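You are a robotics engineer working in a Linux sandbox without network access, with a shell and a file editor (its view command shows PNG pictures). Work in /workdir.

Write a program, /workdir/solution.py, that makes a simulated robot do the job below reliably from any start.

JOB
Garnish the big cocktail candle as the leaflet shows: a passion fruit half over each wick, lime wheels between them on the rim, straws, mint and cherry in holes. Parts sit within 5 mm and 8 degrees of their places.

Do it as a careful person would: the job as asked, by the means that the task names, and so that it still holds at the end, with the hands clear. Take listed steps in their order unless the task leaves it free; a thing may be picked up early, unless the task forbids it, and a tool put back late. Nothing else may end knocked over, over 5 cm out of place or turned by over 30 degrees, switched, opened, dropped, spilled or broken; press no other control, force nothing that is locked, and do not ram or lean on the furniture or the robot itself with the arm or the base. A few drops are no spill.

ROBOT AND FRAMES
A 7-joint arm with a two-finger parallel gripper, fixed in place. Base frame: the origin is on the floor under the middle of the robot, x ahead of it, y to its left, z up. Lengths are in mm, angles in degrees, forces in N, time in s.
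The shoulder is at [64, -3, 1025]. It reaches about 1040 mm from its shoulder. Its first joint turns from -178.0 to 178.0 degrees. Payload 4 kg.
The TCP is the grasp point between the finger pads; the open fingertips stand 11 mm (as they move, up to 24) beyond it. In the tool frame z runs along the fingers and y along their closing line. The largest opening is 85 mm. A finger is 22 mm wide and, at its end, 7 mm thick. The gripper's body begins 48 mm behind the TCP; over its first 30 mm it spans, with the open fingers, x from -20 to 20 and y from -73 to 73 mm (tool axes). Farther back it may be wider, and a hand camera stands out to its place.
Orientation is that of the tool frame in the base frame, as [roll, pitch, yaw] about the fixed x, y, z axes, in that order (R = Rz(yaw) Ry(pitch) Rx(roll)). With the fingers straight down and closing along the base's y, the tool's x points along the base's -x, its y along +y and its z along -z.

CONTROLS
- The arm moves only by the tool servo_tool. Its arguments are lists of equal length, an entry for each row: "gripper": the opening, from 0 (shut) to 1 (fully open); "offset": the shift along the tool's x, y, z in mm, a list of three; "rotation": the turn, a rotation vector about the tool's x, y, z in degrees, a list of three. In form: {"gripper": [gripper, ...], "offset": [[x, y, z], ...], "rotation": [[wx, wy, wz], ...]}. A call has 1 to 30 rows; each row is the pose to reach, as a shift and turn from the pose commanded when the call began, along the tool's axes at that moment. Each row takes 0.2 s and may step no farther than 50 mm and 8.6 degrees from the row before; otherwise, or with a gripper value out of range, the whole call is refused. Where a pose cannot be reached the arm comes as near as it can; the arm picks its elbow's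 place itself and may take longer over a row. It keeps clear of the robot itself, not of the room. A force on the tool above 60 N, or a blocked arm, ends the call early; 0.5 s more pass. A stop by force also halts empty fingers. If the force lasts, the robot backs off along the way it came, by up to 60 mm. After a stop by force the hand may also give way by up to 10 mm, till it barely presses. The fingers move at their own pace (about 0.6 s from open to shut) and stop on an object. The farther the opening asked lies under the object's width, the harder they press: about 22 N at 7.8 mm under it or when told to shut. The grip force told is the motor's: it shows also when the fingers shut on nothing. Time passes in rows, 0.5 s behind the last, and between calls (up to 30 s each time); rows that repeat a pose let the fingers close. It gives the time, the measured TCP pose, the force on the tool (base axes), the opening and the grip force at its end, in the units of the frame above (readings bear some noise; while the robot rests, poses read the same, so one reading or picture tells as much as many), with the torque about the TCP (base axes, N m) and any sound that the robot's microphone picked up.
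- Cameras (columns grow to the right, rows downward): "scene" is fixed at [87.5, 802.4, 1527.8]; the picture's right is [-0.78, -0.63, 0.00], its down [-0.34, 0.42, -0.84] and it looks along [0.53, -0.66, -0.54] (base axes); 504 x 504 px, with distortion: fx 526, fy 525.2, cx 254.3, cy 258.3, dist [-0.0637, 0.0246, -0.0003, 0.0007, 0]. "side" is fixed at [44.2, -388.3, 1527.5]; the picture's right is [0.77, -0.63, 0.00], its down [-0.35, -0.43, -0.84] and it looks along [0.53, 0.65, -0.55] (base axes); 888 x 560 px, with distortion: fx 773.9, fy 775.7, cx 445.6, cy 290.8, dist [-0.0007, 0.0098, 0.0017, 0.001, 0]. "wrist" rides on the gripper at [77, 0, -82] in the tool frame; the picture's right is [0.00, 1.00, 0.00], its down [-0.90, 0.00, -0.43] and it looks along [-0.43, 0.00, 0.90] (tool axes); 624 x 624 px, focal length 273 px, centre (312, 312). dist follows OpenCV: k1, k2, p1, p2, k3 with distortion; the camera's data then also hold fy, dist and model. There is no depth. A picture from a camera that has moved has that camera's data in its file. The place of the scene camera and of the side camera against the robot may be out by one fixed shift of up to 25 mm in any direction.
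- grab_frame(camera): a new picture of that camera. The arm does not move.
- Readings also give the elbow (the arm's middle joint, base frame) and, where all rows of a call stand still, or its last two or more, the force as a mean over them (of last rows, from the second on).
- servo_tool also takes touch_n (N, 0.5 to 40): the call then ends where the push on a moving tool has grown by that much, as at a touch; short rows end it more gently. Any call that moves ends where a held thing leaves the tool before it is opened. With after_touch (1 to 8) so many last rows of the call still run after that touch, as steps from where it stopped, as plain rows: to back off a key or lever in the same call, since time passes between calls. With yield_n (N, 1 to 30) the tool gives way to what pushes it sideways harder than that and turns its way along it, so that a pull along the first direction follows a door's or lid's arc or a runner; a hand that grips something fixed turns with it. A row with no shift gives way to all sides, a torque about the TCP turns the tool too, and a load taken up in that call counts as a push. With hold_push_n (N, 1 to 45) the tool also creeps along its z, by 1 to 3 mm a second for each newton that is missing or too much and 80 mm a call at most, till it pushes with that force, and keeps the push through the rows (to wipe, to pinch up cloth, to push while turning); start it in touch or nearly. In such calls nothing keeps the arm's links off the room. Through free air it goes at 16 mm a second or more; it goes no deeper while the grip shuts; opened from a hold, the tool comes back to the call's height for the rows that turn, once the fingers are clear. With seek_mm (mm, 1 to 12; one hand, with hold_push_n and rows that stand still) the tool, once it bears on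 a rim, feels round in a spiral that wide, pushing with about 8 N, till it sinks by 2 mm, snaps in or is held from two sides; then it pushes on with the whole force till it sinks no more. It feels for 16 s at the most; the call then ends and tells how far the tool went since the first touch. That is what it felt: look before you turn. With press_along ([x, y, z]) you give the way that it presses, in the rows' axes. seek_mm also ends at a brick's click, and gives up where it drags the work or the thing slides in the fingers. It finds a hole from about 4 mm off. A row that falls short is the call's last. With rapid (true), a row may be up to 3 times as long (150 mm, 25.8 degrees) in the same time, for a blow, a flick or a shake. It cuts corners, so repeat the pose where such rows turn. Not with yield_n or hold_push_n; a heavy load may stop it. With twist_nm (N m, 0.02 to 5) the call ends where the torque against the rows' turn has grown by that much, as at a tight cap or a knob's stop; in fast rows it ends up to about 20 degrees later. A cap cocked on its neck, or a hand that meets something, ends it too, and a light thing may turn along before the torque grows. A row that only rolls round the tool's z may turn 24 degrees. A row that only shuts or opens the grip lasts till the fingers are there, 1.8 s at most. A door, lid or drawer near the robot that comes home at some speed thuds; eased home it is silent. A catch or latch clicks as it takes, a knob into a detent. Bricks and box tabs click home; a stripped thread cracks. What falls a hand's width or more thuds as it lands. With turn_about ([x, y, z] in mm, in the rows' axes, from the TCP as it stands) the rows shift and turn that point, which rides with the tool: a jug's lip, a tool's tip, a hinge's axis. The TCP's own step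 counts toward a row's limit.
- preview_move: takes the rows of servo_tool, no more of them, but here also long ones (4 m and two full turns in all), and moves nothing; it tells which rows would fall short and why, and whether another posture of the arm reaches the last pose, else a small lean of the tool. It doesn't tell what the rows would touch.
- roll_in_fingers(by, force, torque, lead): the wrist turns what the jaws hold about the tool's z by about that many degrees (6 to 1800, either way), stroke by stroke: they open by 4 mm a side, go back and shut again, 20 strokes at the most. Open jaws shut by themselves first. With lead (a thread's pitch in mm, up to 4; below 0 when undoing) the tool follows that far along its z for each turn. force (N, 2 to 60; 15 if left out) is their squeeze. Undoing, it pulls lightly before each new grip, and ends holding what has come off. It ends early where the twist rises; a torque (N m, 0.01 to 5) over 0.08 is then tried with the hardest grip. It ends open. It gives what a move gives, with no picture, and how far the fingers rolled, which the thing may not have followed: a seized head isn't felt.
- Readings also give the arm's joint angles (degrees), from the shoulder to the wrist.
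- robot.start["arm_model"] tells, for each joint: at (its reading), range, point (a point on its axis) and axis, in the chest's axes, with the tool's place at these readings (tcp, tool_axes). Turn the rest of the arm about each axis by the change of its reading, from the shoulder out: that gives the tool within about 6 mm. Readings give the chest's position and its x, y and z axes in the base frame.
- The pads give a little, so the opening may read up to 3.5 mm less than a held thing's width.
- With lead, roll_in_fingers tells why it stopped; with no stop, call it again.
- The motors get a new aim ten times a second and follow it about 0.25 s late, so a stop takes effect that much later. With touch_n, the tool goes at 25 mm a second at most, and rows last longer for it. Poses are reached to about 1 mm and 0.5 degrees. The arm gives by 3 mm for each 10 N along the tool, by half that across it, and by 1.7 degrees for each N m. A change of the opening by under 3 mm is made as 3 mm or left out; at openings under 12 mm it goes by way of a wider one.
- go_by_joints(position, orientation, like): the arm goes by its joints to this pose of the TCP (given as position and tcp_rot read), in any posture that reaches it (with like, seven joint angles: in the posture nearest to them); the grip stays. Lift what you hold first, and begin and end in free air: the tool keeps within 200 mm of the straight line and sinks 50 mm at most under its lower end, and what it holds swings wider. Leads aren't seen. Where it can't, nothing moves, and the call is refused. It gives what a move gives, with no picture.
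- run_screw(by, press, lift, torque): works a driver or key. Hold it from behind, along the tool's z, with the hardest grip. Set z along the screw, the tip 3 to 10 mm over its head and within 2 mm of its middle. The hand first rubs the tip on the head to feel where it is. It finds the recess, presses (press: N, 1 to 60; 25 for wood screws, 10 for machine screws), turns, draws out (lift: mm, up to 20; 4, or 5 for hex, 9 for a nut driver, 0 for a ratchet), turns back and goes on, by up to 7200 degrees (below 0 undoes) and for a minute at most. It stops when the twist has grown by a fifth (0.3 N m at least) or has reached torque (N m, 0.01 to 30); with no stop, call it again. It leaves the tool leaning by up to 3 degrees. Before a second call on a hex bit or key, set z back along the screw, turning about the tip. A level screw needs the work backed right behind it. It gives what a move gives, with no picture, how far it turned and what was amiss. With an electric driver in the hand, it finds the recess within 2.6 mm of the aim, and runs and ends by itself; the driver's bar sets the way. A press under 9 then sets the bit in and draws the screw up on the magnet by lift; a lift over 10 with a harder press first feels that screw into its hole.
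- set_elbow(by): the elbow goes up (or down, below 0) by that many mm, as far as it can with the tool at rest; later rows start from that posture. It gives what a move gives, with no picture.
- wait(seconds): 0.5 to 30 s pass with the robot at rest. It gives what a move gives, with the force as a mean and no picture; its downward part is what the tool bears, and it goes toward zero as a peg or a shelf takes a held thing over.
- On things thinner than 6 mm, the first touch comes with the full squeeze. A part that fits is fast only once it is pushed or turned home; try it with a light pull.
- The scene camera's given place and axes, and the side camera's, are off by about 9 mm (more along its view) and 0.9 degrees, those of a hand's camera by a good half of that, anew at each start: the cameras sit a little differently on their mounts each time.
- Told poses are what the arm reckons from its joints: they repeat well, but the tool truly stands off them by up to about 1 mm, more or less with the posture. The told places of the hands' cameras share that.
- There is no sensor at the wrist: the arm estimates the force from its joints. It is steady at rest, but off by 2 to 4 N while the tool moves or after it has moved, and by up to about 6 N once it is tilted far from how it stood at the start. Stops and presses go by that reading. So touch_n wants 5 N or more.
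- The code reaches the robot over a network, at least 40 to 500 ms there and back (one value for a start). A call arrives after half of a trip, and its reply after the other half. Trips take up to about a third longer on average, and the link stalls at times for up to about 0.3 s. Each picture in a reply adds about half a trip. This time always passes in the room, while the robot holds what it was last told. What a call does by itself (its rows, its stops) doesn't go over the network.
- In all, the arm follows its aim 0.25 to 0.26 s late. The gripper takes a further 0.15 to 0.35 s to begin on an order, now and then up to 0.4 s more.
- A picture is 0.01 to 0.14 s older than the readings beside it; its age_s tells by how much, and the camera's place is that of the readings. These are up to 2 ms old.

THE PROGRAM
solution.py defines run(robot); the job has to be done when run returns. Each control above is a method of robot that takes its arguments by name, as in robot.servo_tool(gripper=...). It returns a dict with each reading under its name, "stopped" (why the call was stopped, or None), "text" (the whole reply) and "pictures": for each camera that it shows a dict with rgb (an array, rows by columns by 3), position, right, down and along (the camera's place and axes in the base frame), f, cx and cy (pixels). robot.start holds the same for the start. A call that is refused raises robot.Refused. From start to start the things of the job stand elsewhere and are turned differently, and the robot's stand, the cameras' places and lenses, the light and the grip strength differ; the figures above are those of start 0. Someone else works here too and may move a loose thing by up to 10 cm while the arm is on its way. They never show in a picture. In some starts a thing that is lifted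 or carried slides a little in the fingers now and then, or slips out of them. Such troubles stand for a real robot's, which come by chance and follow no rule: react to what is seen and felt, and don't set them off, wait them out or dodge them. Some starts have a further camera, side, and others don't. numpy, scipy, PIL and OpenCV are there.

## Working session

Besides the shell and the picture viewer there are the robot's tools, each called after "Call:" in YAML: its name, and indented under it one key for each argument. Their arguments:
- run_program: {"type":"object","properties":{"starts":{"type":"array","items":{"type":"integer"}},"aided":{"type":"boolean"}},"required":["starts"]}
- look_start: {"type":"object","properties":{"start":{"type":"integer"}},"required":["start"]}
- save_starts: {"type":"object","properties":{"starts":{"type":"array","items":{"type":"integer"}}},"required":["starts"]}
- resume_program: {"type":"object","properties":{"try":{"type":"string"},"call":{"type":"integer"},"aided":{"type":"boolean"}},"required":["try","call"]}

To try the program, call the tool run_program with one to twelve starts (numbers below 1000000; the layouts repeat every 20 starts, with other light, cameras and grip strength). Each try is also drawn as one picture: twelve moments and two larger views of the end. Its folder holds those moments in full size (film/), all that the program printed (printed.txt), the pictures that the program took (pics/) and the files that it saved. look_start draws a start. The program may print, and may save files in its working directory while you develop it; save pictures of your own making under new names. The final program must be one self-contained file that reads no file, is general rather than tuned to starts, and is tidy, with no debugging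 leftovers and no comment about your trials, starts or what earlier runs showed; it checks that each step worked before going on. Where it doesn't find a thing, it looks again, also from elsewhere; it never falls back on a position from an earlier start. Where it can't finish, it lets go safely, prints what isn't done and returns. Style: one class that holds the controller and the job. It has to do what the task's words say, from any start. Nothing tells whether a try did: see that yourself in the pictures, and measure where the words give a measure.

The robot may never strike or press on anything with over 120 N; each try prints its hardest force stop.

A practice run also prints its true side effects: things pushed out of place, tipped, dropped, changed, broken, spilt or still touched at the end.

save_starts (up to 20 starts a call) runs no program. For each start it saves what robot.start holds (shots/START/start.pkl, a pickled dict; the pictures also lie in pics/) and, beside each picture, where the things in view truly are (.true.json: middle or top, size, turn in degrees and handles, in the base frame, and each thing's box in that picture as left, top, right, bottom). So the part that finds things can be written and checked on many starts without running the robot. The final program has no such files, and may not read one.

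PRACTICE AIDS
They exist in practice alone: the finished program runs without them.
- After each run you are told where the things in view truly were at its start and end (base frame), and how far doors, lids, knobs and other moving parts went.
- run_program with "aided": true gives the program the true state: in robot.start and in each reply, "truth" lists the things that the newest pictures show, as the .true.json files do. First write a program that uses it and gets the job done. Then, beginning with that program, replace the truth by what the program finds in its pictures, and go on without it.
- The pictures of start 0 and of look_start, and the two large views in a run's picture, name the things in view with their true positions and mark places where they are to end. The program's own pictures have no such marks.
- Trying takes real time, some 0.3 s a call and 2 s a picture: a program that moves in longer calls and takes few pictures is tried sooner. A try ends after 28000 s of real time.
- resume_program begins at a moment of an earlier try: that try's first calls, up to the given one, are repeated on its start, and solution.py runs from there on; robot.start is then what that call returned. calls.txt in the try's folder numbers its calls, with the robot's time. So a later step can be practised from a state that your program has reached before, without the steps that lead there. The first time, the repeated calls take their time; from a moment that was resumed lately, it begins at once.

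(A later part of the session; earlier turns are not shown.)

```bash
cd /workdir/dev && sed -n 1,420p p2_job.py
```

```text
# ---------------------------------------------------------------- the job

def kind(name, shape, **facts):
    return Record(name=name, shape=shape, cloud=cloud_of(shape), **facts)


# rests: heights of its origin over the bench where it waits; pinch: the point between the pads;
# beyond: how far that lies beyond the TCP; width, spare: the opening on it, and more to go round it;
# yaws: the ways it can be gripped; spins: the turns that look different; entry: the length of its fit;
# slides: shifts and turns in the fingers from which to start looking for it.
FRUIT = kind("passion fruit half", fruit_shape(), tone="orange", rests=[8, 0], pinch=19 * Z, beyond=10,
             width=40.5, spare=14, yaws=range(0, 360, 15), spins=[0], entry=WICK_HEIGHT,
             slides=variations(x=[-4, 0, 4], ry=[-6, 0, 6]))
LIME = kind("lime wheel", lime_shape(), tone="green", rests=[37], pinch=13 * Z, beyond=14,
            width=7, spare=16, yaws=[0, 180], spins=range(0, 180, 10), entry=22,
            slides=variations(x=[-4, 0, 4], z=[-3, 3]))
MINT = kind("mint sprig", mint_shape(), tone="green", rests=[5], pinch=84.6 * Z, beyond=12,
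            width=34, spare=12, yaws=[0, 120, 240], spins=range(0, 120, 20), entry=HOLE_DEPTH,
            slides=variations(x=[-3, 0, 3], rx=[-5, 0, 5], ry=[-6, 0, 6]))
CHERRY = kind("cherry pick", cherry_shape(), tone="red", rests=[5], pinch=69.5 * Z, beyond=13,
              width=20.4, spare=12, yaws=range(0, 360, 15), spins=[0], entry=HOLE_DEPTH,
              slides=variations(x=[-3, 3], rx=[-10, -5, 0, 5, 10], ry=[-8, 0, 8]))
STRAW = kind("straw", straw_shape(), tone="rosy", rests=[6], pinch=96 * Z, beyond=13,
             width=8, spare=14, yaws=range(0, 360, 15), spins=[0], entry=HOLE_DEPTH,
             slides=variations(ry=[-5, 0, 5], rz=[0, 120, 240]))
KINDS = FRUIT, LIME, MINT, CHERRY, STRAW

# For a part that has fallen. looks: what to search for; holds: a point to pinch, the lines along which
# the fingers may close on it, and its width there; lying: the ways to lay it down for a better grip.
ROUND = circle(1)
FRUIT.looks = [fallen(FRUIT.shape, 19, 8, tumbles(20, 0, 85), FRUIT.shape.probes[::-1]),
               fallen(FRUIT.shape, 10, 16, [turn(180 * X)], [(np.vstack([circle(10, 4, 8), circle(17, 15, 12)]), "purple", 0.9)])]
LIME.looks = [fallen(lime_shape("lime"), 0, 18, [one @ turn(90 * X) for one in tumbles(12, 0, 90)],
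                     [(circle(22)[:, [0, 2, 1]], "lime", 1.0), (circle(29)[:, [0, 2, 1]], "no lime", 1.0)])]
MINT.looks = [fallen(MINT.shape, 78, 6, [one @ spin for one in tumbles(9) for spin in spins([0, 40, 80])],
                     [(rod(6, 66, 12), "green", 0.7)] + MINT.shape.probes)]
CHERRY.looks = [fallen(cherry_shape("any"), 69.5, 8, tumbles(5), CHERRY.shape.probes + [(rod(2, 54, 14), "thin", 0.9)])]
STRAW.looks = [fallen(STRAW.shape, 55, 4, tumbles(5, 0, 90), [(rod(low, low + 36, 12), "rosy", 0.6) for low in (0, 37, 74)])]
FRUIT.holds = [(17 * Z, ROUND, 40.5)]
LIME.holds = [(0 * Z, radial(np.add.outer([0, 180], [-40, -20, 0, 20, 40]).ravel())[:, [0, 2, 1]], 48),
              (13 * Z, [Y, -Y], 7), (13 * X, [Y, -Y], 7), (-13 * X, [Y, -Y], 7)]
MINT.holds = [(84 * Z, ROUND, 32)] + [(height * Z, ROUND, 3.2) for height in (10, 25, 40, 52)]
CHERRY.holds = [(69.5 * Z, ROUND, 20.4)] + [(height * Z, ROUND, 3.2) for height in (15, 30, 45)]
STRAW.holds = [(height * Z, ROUND, 8) for height in (100, 80, 55, 30, 10)]
FRUIT.lying = [turn(tilt * Y) @ spin for tilt in (0, 40, 80) for spin in spins(range(0, 360, 15))]
LIME.lying = [turn(90 * Y) @ spin for spin in spins([90, 270, 60, 120, 240, 300, 35, 145, 215, 325])]
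MINT.lying = CHERRY.lying = [turn(83 * Y) @ spin for spin in spins(range(0, 360, 15))]
STRAW.lying = [turn(90 * Y) @ spin for spin in spins(range(0, 360, 15))]


def place(part, radius, angle, height, turns, bore=None):
    """A part's seat in the candle's frame, whose x points from the middle of the wax to the cherry's hole."""
    mouth = radius * radial(angle)
    return Record(kind=part, mouth=mouth, bore=bore,
                  seats=[pose(spin, mouth + height * Z) for spin in spins(angle + np.array(turns))])


ANY_TURN = range(0, 360, 10)
PLACES = ([place(FRUIT, WICK_RADIUS, angle, 0, ANY_TURN) for angle in (60, 180, 300)]
          + [place(LIME, RIM_RADIUS, angle, 27, [0, 180]) for angle in (0, 120, 240)]
          + [place(MINT, 0, 0, -HOLE_DEPTH, [60, 180, 300], bore=2.45),
             place(CHERRY, HOLE_RADIUS, 0, -HOLE_DEPTH, ANY_TURN, bore=2.45)]
          + [place(STRAW, HOLE_RADIUS, angle, -HOLE_DEPTH, ANY_TURN, bore=4.45) for angle in (120, 240)])

BENCH_HEIGHT = 900.0     # first guess
HOLDER_HEIGHT = 30.0     # of the board in which the straws, the mint and the cherry wait
BOARD_HEIGHT, RAIL_HEIGHT = 8.0, 35.0   # of the fruit's board, and of the limes' rail on it
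APPROACH = 34.0          # the straight way down to a part, and up with it
HOVER = 16.0             # a part is lined up this far over its wick, rim or hole
RELEASE = 12.0           # the fingers open by this much to let go
TOUCH = 6.0              # N
STEEPEST = 62.0          # the most that the hand leans
HOPELESS = 120.0         # the cost of a grip that isn't worth trying
LEANS = 0, -8, 8, -16, 16, -25, 25, -35, 35, -45, 45


class Trouble(Exception):
    """The job can't go on."""


class Slipped(Exception):
    """The part is no longer in the fingers."""


class Garnisher:
    def __init__(self, robot):
        self.robot = robot
        self.reading = robot.start
        self.opening = FULL_GAP
        self.mount = CAMERA_MOUNT
        self.greys = []
        self.view = None     # the latest
        self.bench = BENCH_HEIGHT
        self.candle = None
        self.leaflet = None
        self.boards = np.zeros((0, 3))
        self.clearings = []  # where the fruit stood: room to lay a part down
        self.loose = []      # parts that wait: kind, pose and, if they have fallen, the look that they have
        self.seated = []     # parts on the candle: place, pose in the candle's frame
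        self.held = None     # the part in the fingers: kind, pose in the tool frame, width, where to put it down

    # ------------------------------------------------------------ what stands where

    def things(self, without=None):
        """The parts that stand about, as (kind, pose)."""
        return ([(part.kind, part.pose) for part in self.loose if part is not without]
                + [(part.place.kind, self.candle @ part.pose) for part in self.seated if part is not without])

    def low_obstacles(self, without=None):
        clouds = [put(frame, part.cloud) for part, frame in self.things(without)]
        return np.vstack(clouds + [put(self.candle, CANDLE_CLOUD)]) if self.candle is not None else np.zeros((0, 3))

    def tall_obstacles(self):
        return put(self.leaflet, LEAFLET_CLOUD) if self.leaflet is not None else np.zeros((0, 3))

    def obstacles(self, near, level, without=None):
        """All that the hand must keep clear of round a point, but for the surface at this level."""
        points = np.vstack([self.low_obstacles(without), self.tall_obstacles(), self.boards])
        return points[(np.linalg.norm(points - near, axis=1) < 400) & (points[:, 2] > level + 4)]

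    def occluders(self, without=None):
        held = [(self.held.kind, self.tool @ self.held.pose)] if self.held and self.held is not without else []
        return [(part.shape, frame) for part, frame in self.things(without) + held] + [(BOWL, self.candle)]

    def open_places(self):
        return [place for place in PLACES if all(part.place is not place for part in self.seated)]

    def open_holes(self):
        return [place for place in self.open_places() if place.bore]

    # ------------------------------------------------------------ moving

    @property
    def tool(self):
        rotation = Rotation.from_euler("xyz", self.reading["tcp_rot"], degrees=True).as_matrix()
        return pose(rotation, self.reading["position"])

    def servo(self, shifts, turns, **guard):
        self.reading = self.robot.servo_tool(gripper=[self.opening / FULL_GAP] * len(shifts),
                                             offset=np.asarray(shifts).tolist(), rotation=np.asarray(turns).tolist(), **guard)
        if self.held and self.reading["finger_gap"] < 1.2:
            self.held = None
            raise Slipped
        return not self.reading["stopped"]

    def move(self, target, step=35.0, touch=None):
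        """Go straight to a pose, `step` mm a row; False where something stops the arm first."""
        start = self.tool
        roll = posture(target).twist - posture(start).twist
        if abs(roll) > 140:
            halfway = pose(start[:3, :3] @ turn(-roll / 2 * Z), (start + target)[:3, 3] / 2)
            if not self.move(self.raised(halfway), step, touch):
                return False
        for _ in range(12):
            change = np.linalg.inv(self.tool) @ target
            shift, spin = change[:3, 3], turn_of(change[:3, :3])
            rows = int(max(np.linalg.norm(shift) / step, np.linalg.norm(spin) / 8)) + 1
            shares = np.minimum(np.arange(1, min(rows + 1, 30) + 1) / rows, 1)[:, None]
            if not self.servo(shares * shift, shares * spin, **({"touch_n": touch} if touch else {})):
                return False
            if rows <= 30:
                break
        return True

    def settle(self, target):
        """Take out what is left of the way to a pose; False if the arm doesn't get there."""
        for _ in range(3):
            change = np.linalg.inv(self.tool) @ target
            if np.linalg.norm(change[:3, 3]) < 0.25 and np.linalg.norm(turn_of(change[:3, :3])) < 0.15:
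                break
            self.move(target, 10)
        return np.linalg.norm((self.tool - target)[:3, 3]) < 2

    def grip(self, opening):
        self.opening = float(np.clip(opening, 0, FULL_GAP))
        self.servo(np.zeros((3, 3)), np.zeros((3, 3)))

    def easiest(self, tools):
        """The first of these poses that is within easy reach and clear of the leaflet, else the nearest to that."""
        points = self.tall_obstacles()
        return min(tools, key=lambda tool: max(0, strain(tool), 12 - clearance(tool, self.opening, points)))

    def raised(self, tool):
        """This pose, high enough for the hand and what it holds to pass over everything."""
        points, pivot = gripper_corners(self.opening), tool[:3, 3]
        top = self.low_obstacles()[:, 2].max(initial=self.bench + 120) + 14
        if self.held:
            points, pivot = np.vstack([points, put(self.held.pose, self.held.kind.cloud)]), put(tool, self.held.pose[:3, 3])
            top += 25 * self.held.swings
        return self.easiest(shifted(one, max(0, top - level_of(one, points)) * Z) for one in leanings(tool, pivot))

    def travel(self, target):
        """Go up, across and down to a pose."""
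        over = self.raised(target)
        for waypoint, touch in ((self.raised(self.tool), None), (over, None), (target, 2 * TOUCH)):
            far = np.linalg.norm((waypoint - self.tool)[:3, 3]) > 2 or waypoint is over
            if far and not self.move(waypoint, touch=touch):
                raise Trouble(f"the arm was stopped on its way ({self.reading['stopped']})")

    # ------------------------------------------------------------ looking

    def look(self):
        picture = self.robot.grab_frame(camera="wrist")["pictures"]["wrist"]
        rgb = np.float32(picture["rgb"])
        self.greys.append(rgb[590:620, 280:340].mean((0, 1)))   # the gripper's body is a neutral grey
        grey = np.mean(self.greys, axis=0)
        self.view = Record(rgb=rgb * np.float32(grey.mean() / grey), maps={}, tool=self.tool, camera=self.tool @ self.mount,
                           gap=self.reading["finger_gap"], focal=picture["f"],
                           centre=np.array([picture["cx"], picture["cy"]]) - 0.5)
        return self.view

    def look_at(self, point, yaw, lean, distance, aside=0.0, above=0.0):
        """Take a picture that shows the point from this far, so much aside of its middle and above it."""
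        axes = hand(yaw, lean)
        stand = pose(axes, point - axes @ put(self.mount, [aside, -above, distance]))
        self.travel(self.raised(self.easiest(leanings(stand, point))))
        return self.look()

    def look_down_at(self, point, yaw=180, height=240):
        """A picture from straight above, with the point well clear of the fingers and of what they hold."""
        return self.look_at(point, yaw, 0, 0.9 * height, above=0.43 * height)

    def holes_in(self, view, candle, others=()):
        """The open holes that this view should show, each with its middle, or None if it isn't near its place."""
        found = []
        for place in self.open_holes():
            guess, spokes = put(candle, place.mouth), circle(1, count=36)
            spokes = spokes[in_sight(view, guess + (place.bore + CHAMFER) * spokes, others)]
            if len(spokes) >= 22:
                found.append((place, hole_centre(view, guess, place.bore, spokes)))
        return found

    def match_candle(self, view, middle, reach, yaws):
        shape = candle_shape(self.open_holes(), [(part.place.kind.shape, part.pose) for part in self.seated])
        found = vote(shape, [view], grid(middle, reach, (2, 2, 6)), spins(yaws), 1, least=0.25)
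        return found[0].pose if found and found[0].score > 0.86 ** len(shape.probes) else None

    def find_candle(self):
        """Search the bench for the candle, then tell its turn from straight above."""
        level = self.bench + WAX_HEIGHT
        for x, y in ((550, 0), (550, 200), (550, -200), (700, 0)):
            view = self.look_down_at(np.array([x, y, level]), height=380)
            for disc in vote(WAX, [view], spots(view, "yellow", level, 30, 4), [np.eye(3)], limit=2, apart=120):
                for yaw in (180, 130) if disc.score > 0.35 else ():
                    view = self.look_down_at(disc.pose[:3, 3], yaw)
                    candle = self.match_candle(view, disc.pose[:3, 3], (30, 30, 12), range(0, 360, 3))
                    if candle is not None:
                        return candle
        raise Trouble("the candle was not found")

    def calibrate(self):
        """Look at the holes from all sides, and solve for the camera's mount and the candle's pose."""
        for _ in range(3):
            self.candle = rough = self.find_candle()
            middle, yaw = np.append(rough[:2, 3], self.bench + WAX_HEIGHT), bearing(rough[:3, 0])
            sightings = []
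            for stand in ((180, -20, 200, -75), (180, -20, 200, 75), (90, -5, 190), (180, 0, 180), (270, -5, 190), (270, -25, 250, 60)):
                view = self.look_at(middle, *stand)
                candle = self.match_candle(view, middle, (22, 22, 12), yaw + np.arange(-6, 7, 2))
                if candle is not None:
                    sightings += [(view, place.mouth, project(view, point))
                                  for place, point in self.holes_in(view, candle) if point is not None]

            def solved(change):
                return (CAMERA_MOUNT @ pose(turn(change[3:6]), change[:3]),
                        pose(turn((yaw + change[9]) * Z), middle + change[6:9]))

            def errors(change):
                mount, candle = solved(change)
                for view, _, _ in sightings:
                    view.camera = view.tool @ mount
                misfit = [project(view, put(candle, mouth)) - pixel for view, mouth, pixel in sightings]
                return np.append(misfit, 0.2 * change / [6, 6, 8, 1, 1, 1, 30, 30, 10, 5])

            result = least_squares(errors, np.zeros(10), loss="soft_l1", f_scale=0.4)
            if len(sightings) >= 16 and np.percentile(abs(result.fun), 90) < 0.8:
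                self.mount, self.candle = solved(result.x)
                self.bench = self.candle[2, 3] - WAX_HEIGHT
                return
        raise Trouble("the candle's holes could not be measured")

    def track_candle(self, view):
        """Whether the candle stands where it is thought to; None if the view can't tell. Holes refine its pose."""
        holes = self.holes_in(view, self.candle, self.occluders())
        mouths = np.array([place.mouth for place, middle in holes if middle is not None])
        middles = np.array([middle for _, middle in holes if middle is not None])

        def moved(change):
            return shifted(self.candle, [change[0], change[1], 0]) @ pose(turn(change[2] * Z))

        if len(mouths):
            result = least_squares(lambda change: np.append(put(moved(change), mouths) - middles, change * [0.03, 0.03, 0.3]),
                                   np.zeros(3), loss="soft_l1", f_scale=0.3)
            if np.median(np.linalg.norm(put(moved(result.x), mouths) - middles, axis=1)) < 0.8:
                self.candle = moved(result.x)
                return True
        fruits = [self.fit_seated(part, [view]) for part in self.seated if part.place.kind is FRUIT]
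        if any(found.score > 0.5 and found.shift < 4 for found in fruits):
            return True
        return False if holes or any(found.edges > 100 for found in fruits) else None

    def check_candle(self):
        """Look at the candle from where nothing hides it, and search for it if it has been moved."""
        for _ in range(3):
            if self.track_candle(self.look_down_at(self.candle[:3, 3])):
                return
            candle = self.find_candle()
            self.candle = pose(candle[:3, :3], np.append(candle[:2, 3], self.bench + WAX_HEIGHT))
        raise Trouble("the candle was not found again")

    def free(self, places):
        """Those of the places that aren't in or behind the leaflet."""
        if self.leaflet is None:
            return places
        x, y, z = put(np.linalg.inv(self.leaflet), places).T
        return places[(x < z * LEAFLET_RISE[0] / LEAFLET_RISE[2] - 8) | (y < -5) | (y > LEAFLET_WIDTH + 5)]

    def survey(self, offset=(0, 0)):
        """Find the leaflet, and list the parts that wait on the bench."""
        middle = np.append(self.candle[:2, 3] + offset, self.bench + 50)
        views = [self.look_at(middle + side * Y, 180, -10, 360, above=90) for side in (-200, -60, 80, 220)]
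        corners = grid(np.append(self.candle[:2, 3] + [150, 0], self.bench), (120, 250, 0), (4, 4, 1))
        for leaflet in vote(LEAFLET, views, corners, spins(range(-12, 13, 3)), limit=int(self.leaflet is None)):
            self.leaflet = leaflet.pose if leaflet.score > 0.5 else None
        self.loose = []
        for part in KINDS:
            places = self.free(np.vstack([spots(view, part.tone, self.bench + rest + part.shape.centre[2], 12, 2)
                                          for view in views for rest in part.rests]))
            places = places[np.linalg.norm(places[:, :2] - self.candle[:2, 3], axis=1) > 95]
            found = [Record(kind=part, pose=one.pose, score=one.score, look=None)
                     for one in vote(part.shape, views, places, spins(part.spins), limit=5, apart=25) if one.score > 0.5]
            for one in found:
                fitted = self.fit_loose(one, views, [3, 3, 2, 3, 3, 8])
                one.pose, one.score = fitted.pose, one.score * fitted.score
            wanted = sum(place.kind is part for place in self.open_places())
            self.loose += sorted((one for one in found if one.score > 0.3), key=lambda one: -one.score)[:wanted]

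    def map_boards(self):
        """Lay the two boards and the rail under the parts as they first stand."""
        def origins(*kinds):
            return [part.pose[:3, 3] for part in self.loose if part.kind in kinds]

        self.clearings = origins(FRUIT)
        for points, margin, height in ((origins(MINT, CHERRY, STRAW), 35, HOLDER_HEIGHT), (origins(FRUIT, LIME), 40, BOARD_HEIGHT),
                                       (origins(LIME), 2, RAIL_HEIGHT)):
            if points:
                self.boards = np.vstack([self.boards, slab(points, margin, self.bench + height)])

    def spot(self, kind, near):
        """The best match for a part of this kind in any pose round a point, other than those that are known."""
        middle = np.append(near[:2], self.bench + 40)
        views = [self.look_at(middle + step, 180, -12, 270, above=65) for step in (-110 * Y, -60 * X, 40 * X + 20 * Y, 110 * Y)]
        known = [(other.shape, frame) for other, frame in self.things() if kind is FRUIT or other is not FRUIT]
        room, others, found = self.free(grid(middle + 24 * Z, (180, 180, 60), (3, 3, 3))), self.occluders(), []
        for look in kind.looks:
            name = look.probes[0][1]
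            for view in views:
                paint_out(view, name, known)
            places = coloured(views, name, look.core / 2, room, others)
            for one in vote(look, views, places, look.rotations, 5, 4, least=0.1, others=others, floor=self.bench - 2):
                part = Record(kind=kind, pose=one.pose, look=look)
                fitted = self.fit_loose(part, views, [4, 4, 4, 8, 8, 8])
                part.pose, part.score = slot_turn(fitted.pose, views) if kind is LIME else fitted.pose, one.score * fitted.score
                found.append(part)
        return max((part for part in found if part.score > 0.22), key=lambda part: part.score, default=None)

    def hunt(self, kind, near):
        """Search round a point for a part that has gone astray, and list it as seated or loose; False if in vain."""
        self.opening = FULL_GAP
        part = self.spot(kind, near)
        if part and np.linalg.norm((put(part.pose, part.look.centre) - near)[:2]) > 50:
            part = self.spot(kind, put(part.pose, part.look.centre))
        if not part:
            return False
        part.score += 1   # it goes first
        middle, tilt = kind.cloud.mean(0), angle_between(part.pose[:3, 2], Z)
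        for place in self.open_places():
            seat = min(place.seats, key=lambda seat: angle_between((self.candle @ seat)[:3, 0], part.pose[:3, 0]))
            askew = np.linalg.norm(turn_of((self.candle @ seat)[:3, :3].T @ part.pose[:3, :3])) if kind is LIME else tilt
            if place.kind is kind and askew < 6 and np.linalg.norm(put(self.candle @ seat, middle) - put(part.pose, middle)) < 3.5:
                self.seated.append(Record(place=place, pose=seat))
                return True
        if tilt < 10 and (kind not in (FRUIT, LIME) or level_of(part.pose, kind.cloud) > self.bench + 4):
            part.look = None   # it stands in a holder
        self.loose.append(part)
        return True

    def fit_part(self, shape, guess, views, slack, starts, others, floor, axes):
        if shape.lines is STRAW.shape.lines:   # its stripes may stand at any turn about its axis
            slack = np.append(slack[:5], 400)
        return fit(shape, guess, views, slack, starts, others, floor, axes)

    def fit_loose(self, part, views, slack, shifts=(0,)):
        floor = self.bench + HOLDER_HEIGHT + 1 if part.kind in (MINT, CHERRY, STRAW) and not part.look else 0
        turns = {STRAW: [0, 120, 240], MINT: [-15, 15]}.get(part.kind, [0])
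        return self.fit_part(part.look or part.kind.shape, part.pose, views, slack, variations(x=shifts, y=shifts, rz=turns),
                             self.occluders(part), floor, part.pose[:3, :3])

    def fit_seated(self, part, views):
        """Fit a part near its seat, and tell how far it stands from there."""
        kind, seat = part.place.kind, self.candle @ part.pose
        starts = variations(rz=[0, 120, 240]) if kind is STRAW else variations(x=[-1.5, 1.5], y=[-1.5, 1.5])
        found = self.fit_part(kind.shape, seat, views, [3, 3, 1 + len(views), 4, 4, 6], starts, self.occluders(part),
                              self.candle[2, 3] + 1, np.eye(3))
        middle = kind.cloud.mean(0)
        found.shift = np.linalg.norm(put(found.pose, middle) - put(seat, middle))
        found.tilt = angle_between(found.pose[:3, 2], Z)
        return found

    # ------------------------------------------------------------ planning a grip

    @staticmethod
    def standing_grips(kind):
        """Tool poses in the part's frame. A leaning hand rises, so that no finger goes deeper for it."""
        past = fingertip(kind.width) - kind.beyond
        for lean, yaw in itertools.product(LEANS, kind.yaws):
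            axes, (cos, sin, _) = hand(yaw, lean), radial(abs(lean))
            pinch = kind.pinch - 10 * radial(yaw) * (kind is MINT) + (past * (cos - 1) + 11 * sin) * Z
```

```bash
cd /workdir/dev && sed -n 420,780p p2_job.py
```

```text
            pinch = kind.pinch - 10 * radial(yaw) * (kind is MINT) + (past * (cos - 1) + 11 * sin) * Z
            yield Record(pose=pose(axes, pinch - kind.beyond * axes[:, 2]), width=kind.width, cost=abs(lean))

    @staticmethod
    def fallen_grips(part):
        """Tool poses in the part's frame, with the fingers just over the surface on which it lies."""
        level = level_of(part.pose, part.kind.cloud)
        for point, lines, width in part.kind.holds:
            pinch, fingers, tip = put(part.pose, point), gripper_corners(width)[:48], fingertip(width)
            for line in [line for line in lines @ part.pose[:3, :3].T if abs(line[2]) < 0.55]:
                upright = swing(radial(bearing(line)), line) @ hand(bearing(line) - 90)
                for lean in range(-60, 46, 15):
                    axes = upright @ turn(-lean * Y)
                    for aside, past in ((0, 11), (0, 5), (-7, 5), (7, 5)):
                        tool = pose(axes, pinch - axes @ [aside, 0, tip - past])
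                        tool = shifted(tool, max(0, level + 0.5 - level_of(tool, fingers)) * upright[:, 2] / upright[2, 2])
                        x, _, z = (pinch - tool[:3, 3]) @ axes
                        bite = min(11 - abs(x), tip - z)
                        if bite > 1:
                            yield Record(pose=np.linalg.inv(part.pose) @ tool, width=width,
                                         cost=20 / bite + 30 * line[2] ** 2 + 10 * (width < 4))

    def way_out(self, part, tool):
        """The direction in which to lift a part: straight up, or back along the tool from under the bowl's belly."""
        points = put(np.linalg.inv(self.candle) @ part.pose, part.kind.cloud)
        beside = part.look and points[:, 2].mean() < -10 and np.hypot(points[:, 0], points[:, 1]).min() < 84
        return -tool[:3, 2] if beside else Z

    def hand_cost(self, tool, gap, points, way):
        """Low for a pose with room round the open hand, in easy reach on the way out, and with little turning."""
        lean, length = angle_between(tool[:3, 2], -Z), np.linalg.norm(way)
        if lean > STEEPEST:
            return np.inf
        room = level_of(tool, gripper_corners(gap)[48:]) - self.bench - BOARD_HEIGHT + 4
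        for shift in [way * run / length for run in np.arange(0, length, 13)] + [way + rise * Z for rise in (0, 30, 60)]:
            room = min(room, clearance(shifted(tool, shift), gap, points))
            if room < 0.5:
                return HOPELESS + lean
        twist = posture(tool).twist
        return (max(0, 9 - room) ** 2 + max(0, abs(twist) - EASY_TWIST) ** 2 + (lean / 20) ** 2
                + max(0, strain(tool), strain(shifted(tool, way))) ** 2 + abs(twist - posture(self.tool).twist) / 100)

    def best_seat(self, place, held, width):
        """For a part that is held like this, the turn that leaves the hand most room and the camera a view."""
        kind, others = place.kind, self.occluders(self.held)
        points = self.obstacles(put(self.candle, place.mouth), self.bench + BOARD_HEIGHT)
        holes = [place] if place.bore else self.open_holes()
        rims = put(self.candle, np.vstack([hole.mouth + circle(hole.bore + 2, 0, 8) for hole in holes] or [0 * Z]))

        def rated(seat):
            tool = self.candle @ seat @ np.linalg.inv(held)
            cost = self.hand_cost(tool, width + RELEASE, points, (kind.entry + HOVER) * Z)
            if cost < HOPELESS and place in PLACES:
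                hover = shifted(tool, (kind.entry + HOVER) * Z)
                view = self.view.but(tool=hover, camera=hover @ self.mount, gap=width)
                hidden = 1 - in_sight(view, rims, others + [(kind.shape, hover @ held)]).mean()
                if place.bore:
                    hidden += 1 - in_sight(view, put(hover @ held, rod(0, 30, 4)), others).mean()
                cost += hidden * (20 if place.bore else 5)
            return Record(seat=seat, cost=cost)

        return min(map(rated, place.seats), key=lambda option: option.cost)

    def best_grip(self, part, place):
        """The grip that suits best, both where the part is and where it is to go."""
        points = self.obstacles(part.pose[:3, 3], level_of(part.pose, part.kind.cloud), part)
        grips = list(self.fallen_grips(part) if part.look else self.standing_grips(part.kind))
        for grip in grips:
            tool = part.pose @ grip.pose
            grip.cost += self.hand_cost(tool, grip.width + part.kind.spare, points, APPROACH * self.way_out(part, tool))
        best, rated = Record(cost=HOPELESS if part.look else np.inf, place=None), set()
        for grip in sorted(grips, key=lambda grip: grip.cost):
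            held = np.linalg.inv(grip.pose)
            manner = grip.width, round(grip.pose[2, 3] / 8), round(10 * held[0, 2]), round(10 * held[1, 2]), held[2, 2] > 0
            if grip.cost < best.cost and manner not in rated:
                rated.add(manner)
                option = self.best_seat(place, held, grip.width)
                grip.cost, grip.seat, grip.place = grip.cost + option.cost, option.seat, place
                best = min(best, grip, key=lambda one: one.cost)
        return best

    def resting_place(self, place, attitudes):
        """A place on the fruit's board to lay a fallen part, so that a second grip can take it to its seat."""
        kind, middle = place.kind, np.mean(self.clearings, axis=0)
        fruits = [part.pose[:3, 3] for part in self.loose if part.kind is FRUIT and not part.look]
        spot = min(self.clearings, key=lambda one: (any(np.linalg.norm(one - fruit) < 45 for fruit in fruits), np.linalg.norm(one - middle)))

        def laid(rotation):
            points = kind.cloud @ rotation.T
            rolls = 20 * rotation[:, 2] * [1, 1, 0] * (kind is FRUIT)
            return pose(rotation, np.append(spot[:2] - points[:, :2].mean(0), self.bench + BOARD_HEIGHT - points[:, 2].min()) + rolls)

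        ways = [(self.best_grip(Record(kind=kind.but(holds=kind.holds[:1]), pose=laid(spin @ attitudes[0]), look=kind.looks[0]), place).cost, spin)
                for spin in spins(range(0, 360, 30))]
        least, to_candle = min(cost for cost, _ in ways), np.linalg.inv(self.candle)
        return Record(kind=kind, mouth=put(to_candle, spot), bore=None, cost=least,
                      seats=[to_candle @ laid(spin @ attitude) for cost, spin in ways if cost <= least + 3 for attitude in attitudes])

    def plan(self, part, place):
        """The grip for a part, with the place to take it to: its own, first a resting place, or None."""
        grip = self.best_grip(part, place)
        if part.look and part.kind is STRAW:   # either end may go up
            before, part.pose = part.pose, part.pose @ pose(turn(180 * X), 110 * Z)
            turned = self.best_grip(part, place)
            grip, part.pose = (turned, part.pose) if turned.cost < grip.cost else (grip, before)
        if part.look and grip.cost > 30 and self.clearings:
            rest = self.resting_place(place, part.kind.lying)
            first = self.best_grip(part, rest)
            grip = first if not grip.place or first.cost + rest.cost + 10 < grip.cost else grip
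            if not grip.place:
                grip = self.best_grip(part, self.resting_place(place, [part.pose[:3, :3]]))
        return grip

    # ------------------------------------------------------------ picking

    def examine(self, part, grip):
        """Measure a waiting part from two sides and end above it; False if it's gone."""
        grasp = part.pose @ grip.pose
        self.opening = FULL_GAP
        aside = 70 * grasp[:3, 1] * np.sign(grasp[:3, 1] @ (self.tool - grasp)[:3, 3])
        views = []
        for shift in (aside + 60 * Z, 40 * Z):
            self.travel(self.raised(shifted(grasp, shift)))
            views.append(self.look())
        found = self.fit_loose(part, views, [5, 5, 3, 3, 3, 15], shifts=(-3, 0, 3))
        part.pose = self.turned_like(part.kind, found.pose, part.pose)
        return found.score > 0.5

    @staticmethod
    def turned_like(kind, frame, other):
        """For a round part, this pose with the other's turn about its axis."""
        if kind in (LIME, MINT):
            return frame
        return pose(swing(other[:3, 2], frame[:3, 2]) @ other[:3, :3], frame[:3, 3])

    def reach(self, part, grasp, width):
        """Bring the open fingers round a part. If it lies, they feel for the surface and stay just over it."""
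        if not part.look:
            return self.move(grasp, 4, TOUCH) and self.settle(grasp)
        growth = level_of(grasp, gripper_corners(self.opening)[:48]) - level_of(grasp, gripper_corners(width)[:48])
        if not (self.move(shifted(grasp, 6 * self.way_out(part, grasp)), 4, TOUCH) and self.settle(shifted(grasp, 4 * Z))):
            return False
        if not self.move(shifted(grasp, -(growth + 3) * Z), 0.8, TOUCH):
            grasp = shifted(grasp, (self.tool[2, 3] - grasp[2, 3] + growth + 0.7) * Z)
        return self.settle(grasp)

    def take(self, part, grip):
        """Grip a part and lift it; False if it is no longer there."""
        kind, grasp = part.kind, part.pose @ grip.pose
        way = self.way_out(part, grasp)
        above = shifted(grasp, APPROACH * way)
        self.opening = grip.width + kind.spare
        if self.move(self.raised(above)) and self.move(above, 15, 2 * TOUCH) and self.settle(above):
            found = self.fit_loose(part, [self.look()], [3, 3, 1, 2, 2, 5])
            still = np.linalg.norm(put(found.pose, kind.pinch) - put(part.pose, kind.pinch)) < 4
            if found.score > 0.4 and still and self.reach(part, grasp, grip.width):
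                self.grip(0)
                if self.reading["finger_gap"] > grip.width + 4:
                    self.grip(0)
                gap = self.reading["finger_gap"]
                if gap > 1.2 and abs(gap - grip.width) < max(4, 0.2 * grip.width):
                    self.loose.remove(part)
                    self.held = Record(kind=kind, pose=np.linalg.inv(self.tool) @ part.pose, width=grip.width,
                                       home=part.pose, swings=bool(part.look))
                    self.move(shifted(self.tool, 30 * (way if part.look else part.pose[:3, 2])), 4)
                    return True
                self.grip(grip.width + kind.spare)
            self.move(above, 10)
        return False

    def search(self, kind):
        """Look for a part of this kind, again and from elsewhere, till one is known to be waiting."""
        self.opening = FULL_GAP
        searches = ([lambda: self.survey()]
                    + [partial(self.hunt, kind, self.candle[:3, 3] + step) for step in (0 * Y, -220 * Y, 220 * Y, 120 * X - 120 * Y)]
                    + [partial(self.survey, offset) for offset in ((60, 150), (60, -150), (-60, 0), (120, 0))])
        places = len(self.open_places())
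        for search in searches:
            search()
            if len(self.open_places()) < places or any(part.kind is kind for part in self.loose):
                return
        raise Trouble(f"no {kind.name} could be found")

    def pick(self, place):
        """Try to take a part for this place; True once it is in the fingers, fit to go there."""
        kind = place.kind
        part = max((part for part in self.loose if part.kind is kind), key=lambda part: part.score, default=None)
        if part is None:
            self.search(kind)
            return False
        grip = self.plan(part, place)
        if not grip.place:
            raise Trouble(f"a {kind.name} has fallen where the hand can't get at it")
        if self.examine(part, grip) and self.take(part, grip):
            if grip.place is place:
                return True
            part.pose = self.held.home = self.candle @ grip.seat
            self.put_down()
        self.loose = [other for other in self.loose if other is not part]
        if not (part.score > 1 and self.hunt(kind, put(part.pose, kind.shape.centre))):
            self.search(kind)
        return False

    # ------------------------------------------------------------ placing

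    def measure_held(self, view):
        """Fit the part in the fingers, where it may have slid; False if it doesn't show."""
        kind, guess, others = self.held.kind, view.tool @ self.held.pose, self.occluders(self.held)
        axes = Rotation.align_vectors([-guess[:3, 2], view.tool[:3, 1]], [Z, Y], [np.inf, 1])[0].as_matrix()
        slack, floor = np.array([3, 1.5, 3, 5, 5, 5]), self.candle[2, 3] + 1
        found = self.fit_part(kind.shape, guess, [view], slack, kind.slides, others, floor, axes)
        if found.score < 0.6:
            starts = [far + near for far in variations(x=[-9, 0, 9], z=[-7, 0, 7], ry=[-16, 0, 16]) for near in kind.slides[::2]]
            farther = self.fit_part(kind.shape, guess, [view], 3 * slack, starts, others, floor, axes)
            found = farther if farther.score > found.score + 0.15 else found
        self.held.score = found.score
        if found.score > 0.45:
            self.held.pose = np.linalg.inv(view.tool) @ found.pose
        return found.score > 0.45

    def tool_for(self, seat, rise=0.0):
        """The tool pose that holds the part `rise` above this seat."""
        return shifted(self.candle @ seat, rise * Z) @ np.linalg.inv(self.held.pose)

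    def seat_now(self, place, seat):
        """For a round part, this seat with the turn that the part has in the fingers."""
        return self.turned_like(place.kind, seat, np.linalg.inv(self.candle) @ self.tool @ self.held.pose)

    def line_up(self, place):
        """Bring the part to hover straight over its seat, by sight; returns that seat."""
        rise = place.kind.entry + HOVER
        for attempt in range(4):
            seat = self.best_seat(place, self.held.pose, self.held.width).seat
            self.travel(self.raised(self.tool_for(seat, rise)))
            for _ in range(5):
                view = self.look()
                seen, tracked = self.measure_held(view), self.track_candle(view)
                if tracked is False or (tracked is None and attempt == 0):
                    break
                seat = self.seat_now(place, seat)
                goal = self.tool_for(seat, rise)
                miss = (self.candle @ seat - self.tool @ self.held.pose)[:3, 3] + rise * Z
                if not (self.move(shifted(goal, max(0, -miss[2] - 20) * Z), 10, 2 * TOUCH) and self.move(goal, 5, TOUCH)):
                    break
                if self.settle(goal) and seen and np.linalg.norm(miss[:2]) < 2 and abs(miss[2]) < 12:
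                    return seat
            self.check_candle()
        raise Trouble(f"the {place.kind.name} could not be lined up with its place")

    def lower(self, place, seat, nudge):
        """Lower the part into its seat by feel; True once it is seen to be there."""
        kind = place.kind
        if not (self.move(self.tool_for(seat, kind.entry + 6), 4, TOUCH) and self.measure_held(self.look())):
            return False
        seat = self.seat_now(place, seat)
        unsure = (self.candle @ seat)[:3, 0] if kind is LIME else radial(bearing(self.tool[:3, 1]) + 90)
        goal = shifted(self.tool_for(seat), nudge * unsure)
        for rise, step in ((kind.entry + 4, 2), (kind.entry - 6, 1), (4, 2), (-2, 1)):
            if not self.move(shifted(goal, rise * Z), step, TOUCH):
                break
        view = self.look()
        seen, frame = self.measure_held(view), self.tool @ self.held.pose
        miss = put(frame, kind.shape.centre) - put(self.candle @ seat, kind.shape.centre)
        there = miss[2] < 8 and np.linalg.norm(miss[:2]) < 6 and angle_between(frame[:3, 2], Z) < 12
        return seen and there and self.track_candle(view) is not False

    def let_go(self):
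        width, self.held = self.reading["finger_gap"], None
        self.grip(width + RELEASE)
        self.move(shifted(self.tool, APPROACH * Z), 8)

    def insert(self, place):
        for nudge in (0, 0, 1.5, -1.5, 3, -3):
            seat = self.line_up(place)
            start = self.tool
            if self.lower(place, seat, nudge):
                self.let_go()
                self.seated.append(Record(place=place, pose=seat))
                return
            self.move(shifted(self.tool, (start - self.tool)[2, 3] * Z), 5)
        raise Trouble(f"the {place.kind.name} did not go into its place")

    def put_down(self):
        """Set the part in the fingers down where it was taken, or on the resting place that was chosen for it."""
        home = self.held.home @ np.linalg.inv(self.held.pose)
        self.travel(shifted(home, APPROACH * Z))
        self.move(shifted(home, -2 * Z), 2, TOUCH)
        self.let_go()

    # ------------------------------------------------------------ checking

    def sits(self, part, views):
        found = self.fit_seated(part, views)
        part.found = found
        return found.score > 0.45 and found.shift < 5 and found.tilt < 8

    def inspect(self):
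        """Look the candle over from three sides, and go after the parts that don't sit in their places."""
        self.opening = FULL_GAP
        self.check_candle()
        views = [self.view] + [self.look_at(self.candle[:3, 3] + 30 * Z, yaw, -5, 210) for yaw in (100, 260)]
        astray = [part for part in self.seated if not self.sits(part, views)]
        self.seated = [part for part in self.seated if part not in astray]
        for part in astray:
            self.hunt(part.place.kind, put(self.candle, part.place.mouth))

    def garnish(self, place):
        """Try to bring a part to this place, and see that it stays there."""
        try:
            if not self.pick(place):
                return
            self.insert(place)
        except Slipped:
            self.grip(place.kind.width + RELEASE)
            self.move(shifted(self.tool, APPROACH * Z), 8)
            self.hunt(place.kind, self.tool[:3, 3])
            self.inspect()
            return
        self.opening = FULL_GAP
        self.travel(self.raised(self.tool))
        if not self.sits(self.seated[-1], [self.look()]) or not self.open_places():
            self.inspect()

    # ------------------------------------------------------------ the whole job

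    def get_ready(self):
        self.move(self.raised(shifted(self.tool, max(0, self.bench + 390 - self.tool[2, 3]) * Z)))
        angles = Rotation.from_matrix(hand(180, -10)).as_euler("xyz", degrees=True)
        self.reading = self.robot.go_by_joints(position=[450, 0, self.bench + 390], orientation=angles.tolist(),
                                               like=[0, 10, 0, 70, 0, 100, 0])
        self.calibrate()
        self.survey()
        self.map_boards()

    def withdraw(self):
        """End with empty fingers, well clear of everything."""
        try:
            if self.held:
                self.put_down()
        except (Trouble, Slipped) as trouble:
            print(f"A part could not be put back: {trouble or 'it slipped'}.")
        self.move(self.raised(shifted(self.tool, max(0, self.bench + 300 - self.tool[2, 3]) * Z)))

    def run(self):
        try:
            self.get_ready()
            for _ in range(3 * len(PLACES)):
                if self.open_places():
                    self.garnish(self.open_places()[0])
        except (Trouble, self.robot.Refused) as trouble:
            print(f"Stopped: {trouble}.")
        self.withdraw()
        missing = ", ".join(place.kind.name for place in self.open_places())
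        print(f"Not done; still to be placed: {missing}." if missing else "The candle is garnished.")


def run(robot):
    Garnisher(robot).run()
```

```bash
cd /workdir/dev && cat p3_debug.py p4_drop.py an.py rec.py; ls /workdir /workdir/runs
```

```text
# ---- development wrapper
import pickle as _pk, time as _time, traceback as _tb
np.set_printoptions(precision=1, suppress=True, linewidth=200)
_log = open("log.txt", "w"); _print = print
def print(*a):
    _print(*a, file=_log, flush=True)
    if str(a[0]).startswith(("Stopped", "A part", "Not done", "The candle", "Traceback", "time")): _print(*a)
_N = {"passion fruit half": ("pass", 10.5), "lime wheel": ("lime", 0), "mint sprig": ("mint", 48.5), "cherry pick": ("cher", 40), "straw": ("stri", 55)}
class _Spy:
    def __init__(s, r): s.r = r; s.start = r.start; s.Refused = r.Refused; s.truth = r.start.get("truth"); s.n = 0; s.seen = {}
    def __getattr__(s, k):
        f = getattr(s.r, k)
        def g(**kw):
            o = f(**kw); s.n += 1
            if k == "grab_frame": s.truth = o.get("truth")
            if o.get("stopped"): print("   stop[%d] t=%.0f" % (s.n, o["time"]), o["stopped"], np.array(o["position"]), np.array(o["wrist_force"]), o["finger_gap"])
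            return o
        return g
def _err(self, kind, frame, axes=np.eye(3)):
    T = [t for t in (self.robot.truth or []) if t["name"].startswith(_N[kind.name][0])]
    mid = put(frame, _N[kind.name][1] * Z)
    if not T: return "at %s tilt %.1f" % (mid, angle_between(frame[:3, 2], Z))
    t = min(T, key=lambda t: np.linalg.norm(t["centre"] - mid))
    return "err %s tilt %.1f/%s" % ((mid - t["centre"]) @ axes, angle_between(frame[:3, 2], Z), t["tilt"])
def yaw_of(r): return (bearing(r[:3, 1]) - 90) % 360
class _Dev(Garnisher):
    k = 0
    def look(self):
        v = super().look(); self.k += 1; v.k = self.k
        _pk.dump(dict(png=cv2.imencode(".png", v.rgb.clip(0, 255).astype(np.uint8))[1], tool=v.tool, camera=v.camera, gap=v.gap, focal=v.focal, centre=v.centre, truth=self.robot.truth, call=self.robot.n,
                      candle=self.candle, bench=self.bench, mount=self.mount, leaflet=self.leaflet, held=self.held and (self.held.kind.name, self.held.pose), seated=[([p is q.place for p in PLACES].index(True), q.pose) for q in self.seated], loose=[(p.kind.name, p.pose) for p in self.loose]), open("v%03d.pkl" % self.k, "wb"))
        for t in self.robot.truth or []:
            if "centre" in t and t["name"][:4] in ("big ", "pick", "frui", "garn"):
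                old = self.robot.seen.get(t["name"])
                if old and (np.linalg.norm(np.subtract(old[0], t["centre"])) > 1.8 or abs(old[1] - t["yaw"]) > 1.5): print("   MOVED v%d" % self.k, t["name"], old, t["centre"], t["yaw"])
                self.robot.seen[t["name"]] = (t["centre"], t["yaw"])
        return v
    def calibrate(self):
        super().calibrate(); d = np.linalg.inv(CAMERA_MOUNT) @ self.mount
        print("cal v%d" % self.k, d[:3, 3], turn_of(d[:3, :3]), self.candle[:3, 3], "%.1f" % bearing(self.candle[:3, 0]), [(t["centre"], t["yaw"] - 90) for t in self.robot.truth or [] if t["name"].startswith("big")])
    def survey(self, *a, **k):
        t = _time.process_time(); r = super().survey(*a, **k); print("survey v%d %.1fs" % (self.k, _time.process_time() - t), " | ".join("%s %.2f %s" % (p.kind.name[:2], p.score, p.pose[:2, 3].round().astype(int)) for p in self.loose), "leaflet", None if self.leaflet is None else self.leaflet[:2, 3], [np.array(t["centre"][:2]) - [96.5, 210] for t in self.robot.truth or [] if t["name"].startswith("garn")]); return r
    def fit_loose(self, *a, **k):
        r = super().fit_loose(*a, **k); self.fs = r.score; return r
    def spot(self, kind, near):
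        t = _time.process_time(); p = super().spot(kind, near); print("spot v%d %.0fs" % (self.k, _time.process_time() - t), kind.name, p and ("%.2f" % p.score, _err(self, kind, p.pose), put(p.pose, p.look.centre))); return p
    def plan(self, part, place):
        t = _time.process_time(); g = super().plan(part, place)
        if part.look or g.cost > 60: print("plan %.0fs cost %.0f" % (_time.process_time() - t, g.cost), g.place and ("direct" if g.place is place else "rest", g.width, "yaw %.0f lean %.0f" % (yaw_of((part.pose @ g.pose)[:3, :3]), angle_between((part.pose @ g.pose)[:3, 2], -Z)), g.pose[:3, 3]))
        return g
    def examine(self, part, grip):
        r = super().examine(part, grip); g = part.pose @ grip.pose; print("examine v%d c%d t=%.0f" % (self.k, self.robot.n, self.reading["time"]), part.kind.name, "%.2f" % self.fs, _err(self, part.kind, part.pose), "yaw %.0f tilt %.0f" % (yaw_of(g[:3, :3]), angle_between(g[:3, 2], -Z))); return r
    def move(self, target, *a, **k):
        r = super().move(target, *a, **k); e = np.linalg.norm((self.tool - target)[:3, 3])
        if r and e > 3: print("   SHORT c%d" % self.robot.n, "%.1f" % e, target[:3, 3], "strain %.0f twist %.0f" % (strain(target), posture(target).twist), self.reading["joint angles"])
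        return r
    def grip(self, o):
        super().grip(o)
        if o == 0: print("  shut", self.reading["finger_gap"], self.reading["finger_force"], np.array(self.reading["wrist_force"]))
    def take(self, part, grasp):
        r = super().take(part, grasp); a = posture(self.tool); print("  take", r, "%.2f" % self.fs, self.reading["finger_gap"], self.reading["joint angles"], "%.0f %.0f %.0f" % (a.swivel, a.bend, a.twist)); return r
    def measure_held(self, view, *a, **k):
        old = self.held.pose; r = super().measure_held(view, *a, **k); c = self.held.kind.pinch
        print("  held v%d %.2f" % (view.k, self.held.score), _err(self, self.held.kind, view.tool @ self.held.pose, view.tool[:3, :3]), "moved", put(self.held.pose, c) - put(old, c), turn_of(self.held.pose[:3, :3] @ old[:3, :3].T), "z %.1f yaw %.0f lean %.0f gap %.1f" % ((view.tool @ self.held.pose)[2, 3] - self.candle[2, 3], yaw_of(view.tool[:3, :3]), angle_between(view.tool[:3, 2], -Z), view.gap)); return r
    def track_candle(self, view, *a, **k):
        old = self.candle; r = super().track_candle(view, *a, **k); d = (self.candle - old)[:2, 3]
        if not r or np.linalg.norm(d) > 0.7: print("  track v%d" % view.k, r, d)
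        return r
    def sits(self, part, views):
        r = super().sits(part, views); print("  sits v%d" % views[-1].k, r, part.place.kind.name[:2], "%.2f %.1f %.1f" % (part.found.score, part.found.shift, part.found.tilt), _err(self, part.place.kind, self.candle @ part.pose)); return r
def run(robot):
    spy = _Spy(robot); d = _Dev(spy)
    try: d.run()
    except Exception: print(_tb.format_exc())
    print("time", d.reading["time"], "calls", spy.n, "pictures", d.k)

class _Drop(_Dev):
    due = None; skipped = []
    def servo(self, shifts, turns, **guard):
        if self.held and self.due is not None:
            run = np.linalg.norm(shifts, axis=1)
            if run[-1] > self.due:
                n = int(np.argmax(run > self.due)) + 1; w = self.held.kind.width + 25
                g = np.where(run > self.due, w / 85, 0.0); self.opening = w; self.held = None; self.due = None
                self.reading = self.robot.servo_tool(gripper=g[:n].tolist(), offset=np.asarray(shifts)[:n].tolist(), rotation=np.asarray(turns)[:n].tolist())
                self.grip(w); print("DROP c%d" % self.robot.n, self.tool[:3, 3]); raise Slipped
            self.due -= run[-1]
        return super().servo(shifts, turns, **guard)
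    def open_places(self): return [p for p in super().open_places() if p not in self.skipped]
    def run(self):
        self.get_ready(); rng = np.random.default_rng(int(abs(self.candle[0, 3]) * 1000))
        drops = _DROPS(rng); tries = [0] * 10
        while self.open_places():
            place = self.open_places()[0]; i = PLACES.index(place); tries[i] += 1
            self.due = rng.uniform(60, 420) if i in drops and tries[i] == 1 else None
            try:
                if tries[i] > 7: raise Trouble("too many tries")
                self.garnish(place)
            except Trouble as e:
                print("TROUBLE", i, e); self.skipped.append(place); self.loose = [p for p in self.loose if not p.look]; self.withdraw(); self.held = None
        self.withdraw(); print("time; dropped", sorted(drops), "skipped", [PLACES.index(p) for p in self.skipped], "tries", tries)
def run(robot):
    spy = _Spy(robot); d = _Drop(spy)
    try: d.run()
    except Exception: print(_tb.format_exc())
    print("time", d.reading["time"], "calls", spy.n, "pictures", d.k)
def _DROPS(rng): return {int(rng.integers(3)), 3 + int(rng.integers(3)), 6, 7, 8 + int(rng.integers(2))}
import sys,re,glob,numpy as np
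for f in sorted(glob.glob('/workdir/runs/%s*/log.txt'%sys.argv[1])):
    L=open(f).read().splitlines(); print('==',f.split('/')[-2],L[-1]); ns=0
    for l in L:
        show=False
        if l.startswith('survey'): ns+=1; show=ns>1 or l.count('|')!=9
        elif 'held v' in l:
            m=re.search(r'held v\d+ (\S+) .*moved \[(.*?)\] \[(.*?)\]',l); a=np.array(m.group(2).split(),float); b=np.array(m.group(3).split(),float)
            show=np.linalg.norm(a)>3.5 or np.linalg.norm(b[:2])>4.5 or float(m.group(1))<0.62
        elif 'sits v' in l:
            m=re.search(r'(True|False) \w\w (\S+) (\S+) (\S+)',l); show=m.group(1)=='False' or float(m.group(2))<0.55 or float(m.group(3))>4.2 or float(m.group(4))>6
        elif 'stop[' in l: show='changed by as much' not in l
        elif l.startswith('examine'): show=float(re.search(r' (\d\.\d\d) ',l).group(1))<0.7
        elif l.startswith('  take'): show='False' in l or float(l.split()[2])<0.6
        elif 'track v' in l: show='True' not in l or np.linalg.norm(np.array(re.search(r'\[(.*)\]',l).group(1).split(),float))>2
        elif l.startswith(('  shut','cal v','The candle','time')): show=False
        else: show=True
        if show: print(l[:230])
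import sys,glob,re
for f in sorted(glob.glob('/workdir/runs/%s*/log.txt'%sys.argv[1])):
    print('==',f.split('/')[-2]); on=False
    for l in open(f).read().splitlines():
        if l.startswith('DROP'): on=True
        if (on or l.startswith(('TROUBLE','time;','Trace','  File','   MOVED'))) and not ('sits v' in l and 'True' in l) and not l.startswith('  shut') and not re.search(r'SHORT c\d+ [34]\.',l):
            l=re.sub(r' +',' ',l).replace('passion fruit half','fruit'); l=re.sub(r'stopped in row (\d+): the force on the tool changed by as much.*?(\[.*)',r'touch \2',l).replace('array','').replace("'",''); l=re.sub(r'moved .*?\] \[.*?\] ','',l) if len(sys.argv)<3 else l
            print(l[:150])
        if 'held v' in l and re.search(r' z (\S+)',l) and float(re.search(r' z (\S+)',l).group(1))<(30 if 0 else -20 if 1 else 0): on=False
        if l.startswith('examine') and on and not prev.startswith(('plan','spot',' sits','  sits')): on=False
        prev=l
/workdir:
dev
pics
runs
shots
solution.py
start0

/workdir/runs:
002_start0
003_start2
004_start2
005_start2
006_start1
006_start11
006_start25
006_start47
006_start6
007_start2
008_start0
008_start1
008_start3
008_start4
009_start10
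009_start12
009_start13
009_start14
009_start5
009_start7
009_start8
009_start9
010_start12
010_start13
010_start14
010_start15
010_start16
010_start17
010_start5
010_start9
011_start18
011_start19
011_start20
011_start21
011_start22
011_start23
011_start24
011_start26
011_start27
011_start28
011_start29
011_start30
012_start20
012_start26
012_start31
012_start32
012_start33
012_start34
013_start100
013_start106
014_start40
014_start43
```

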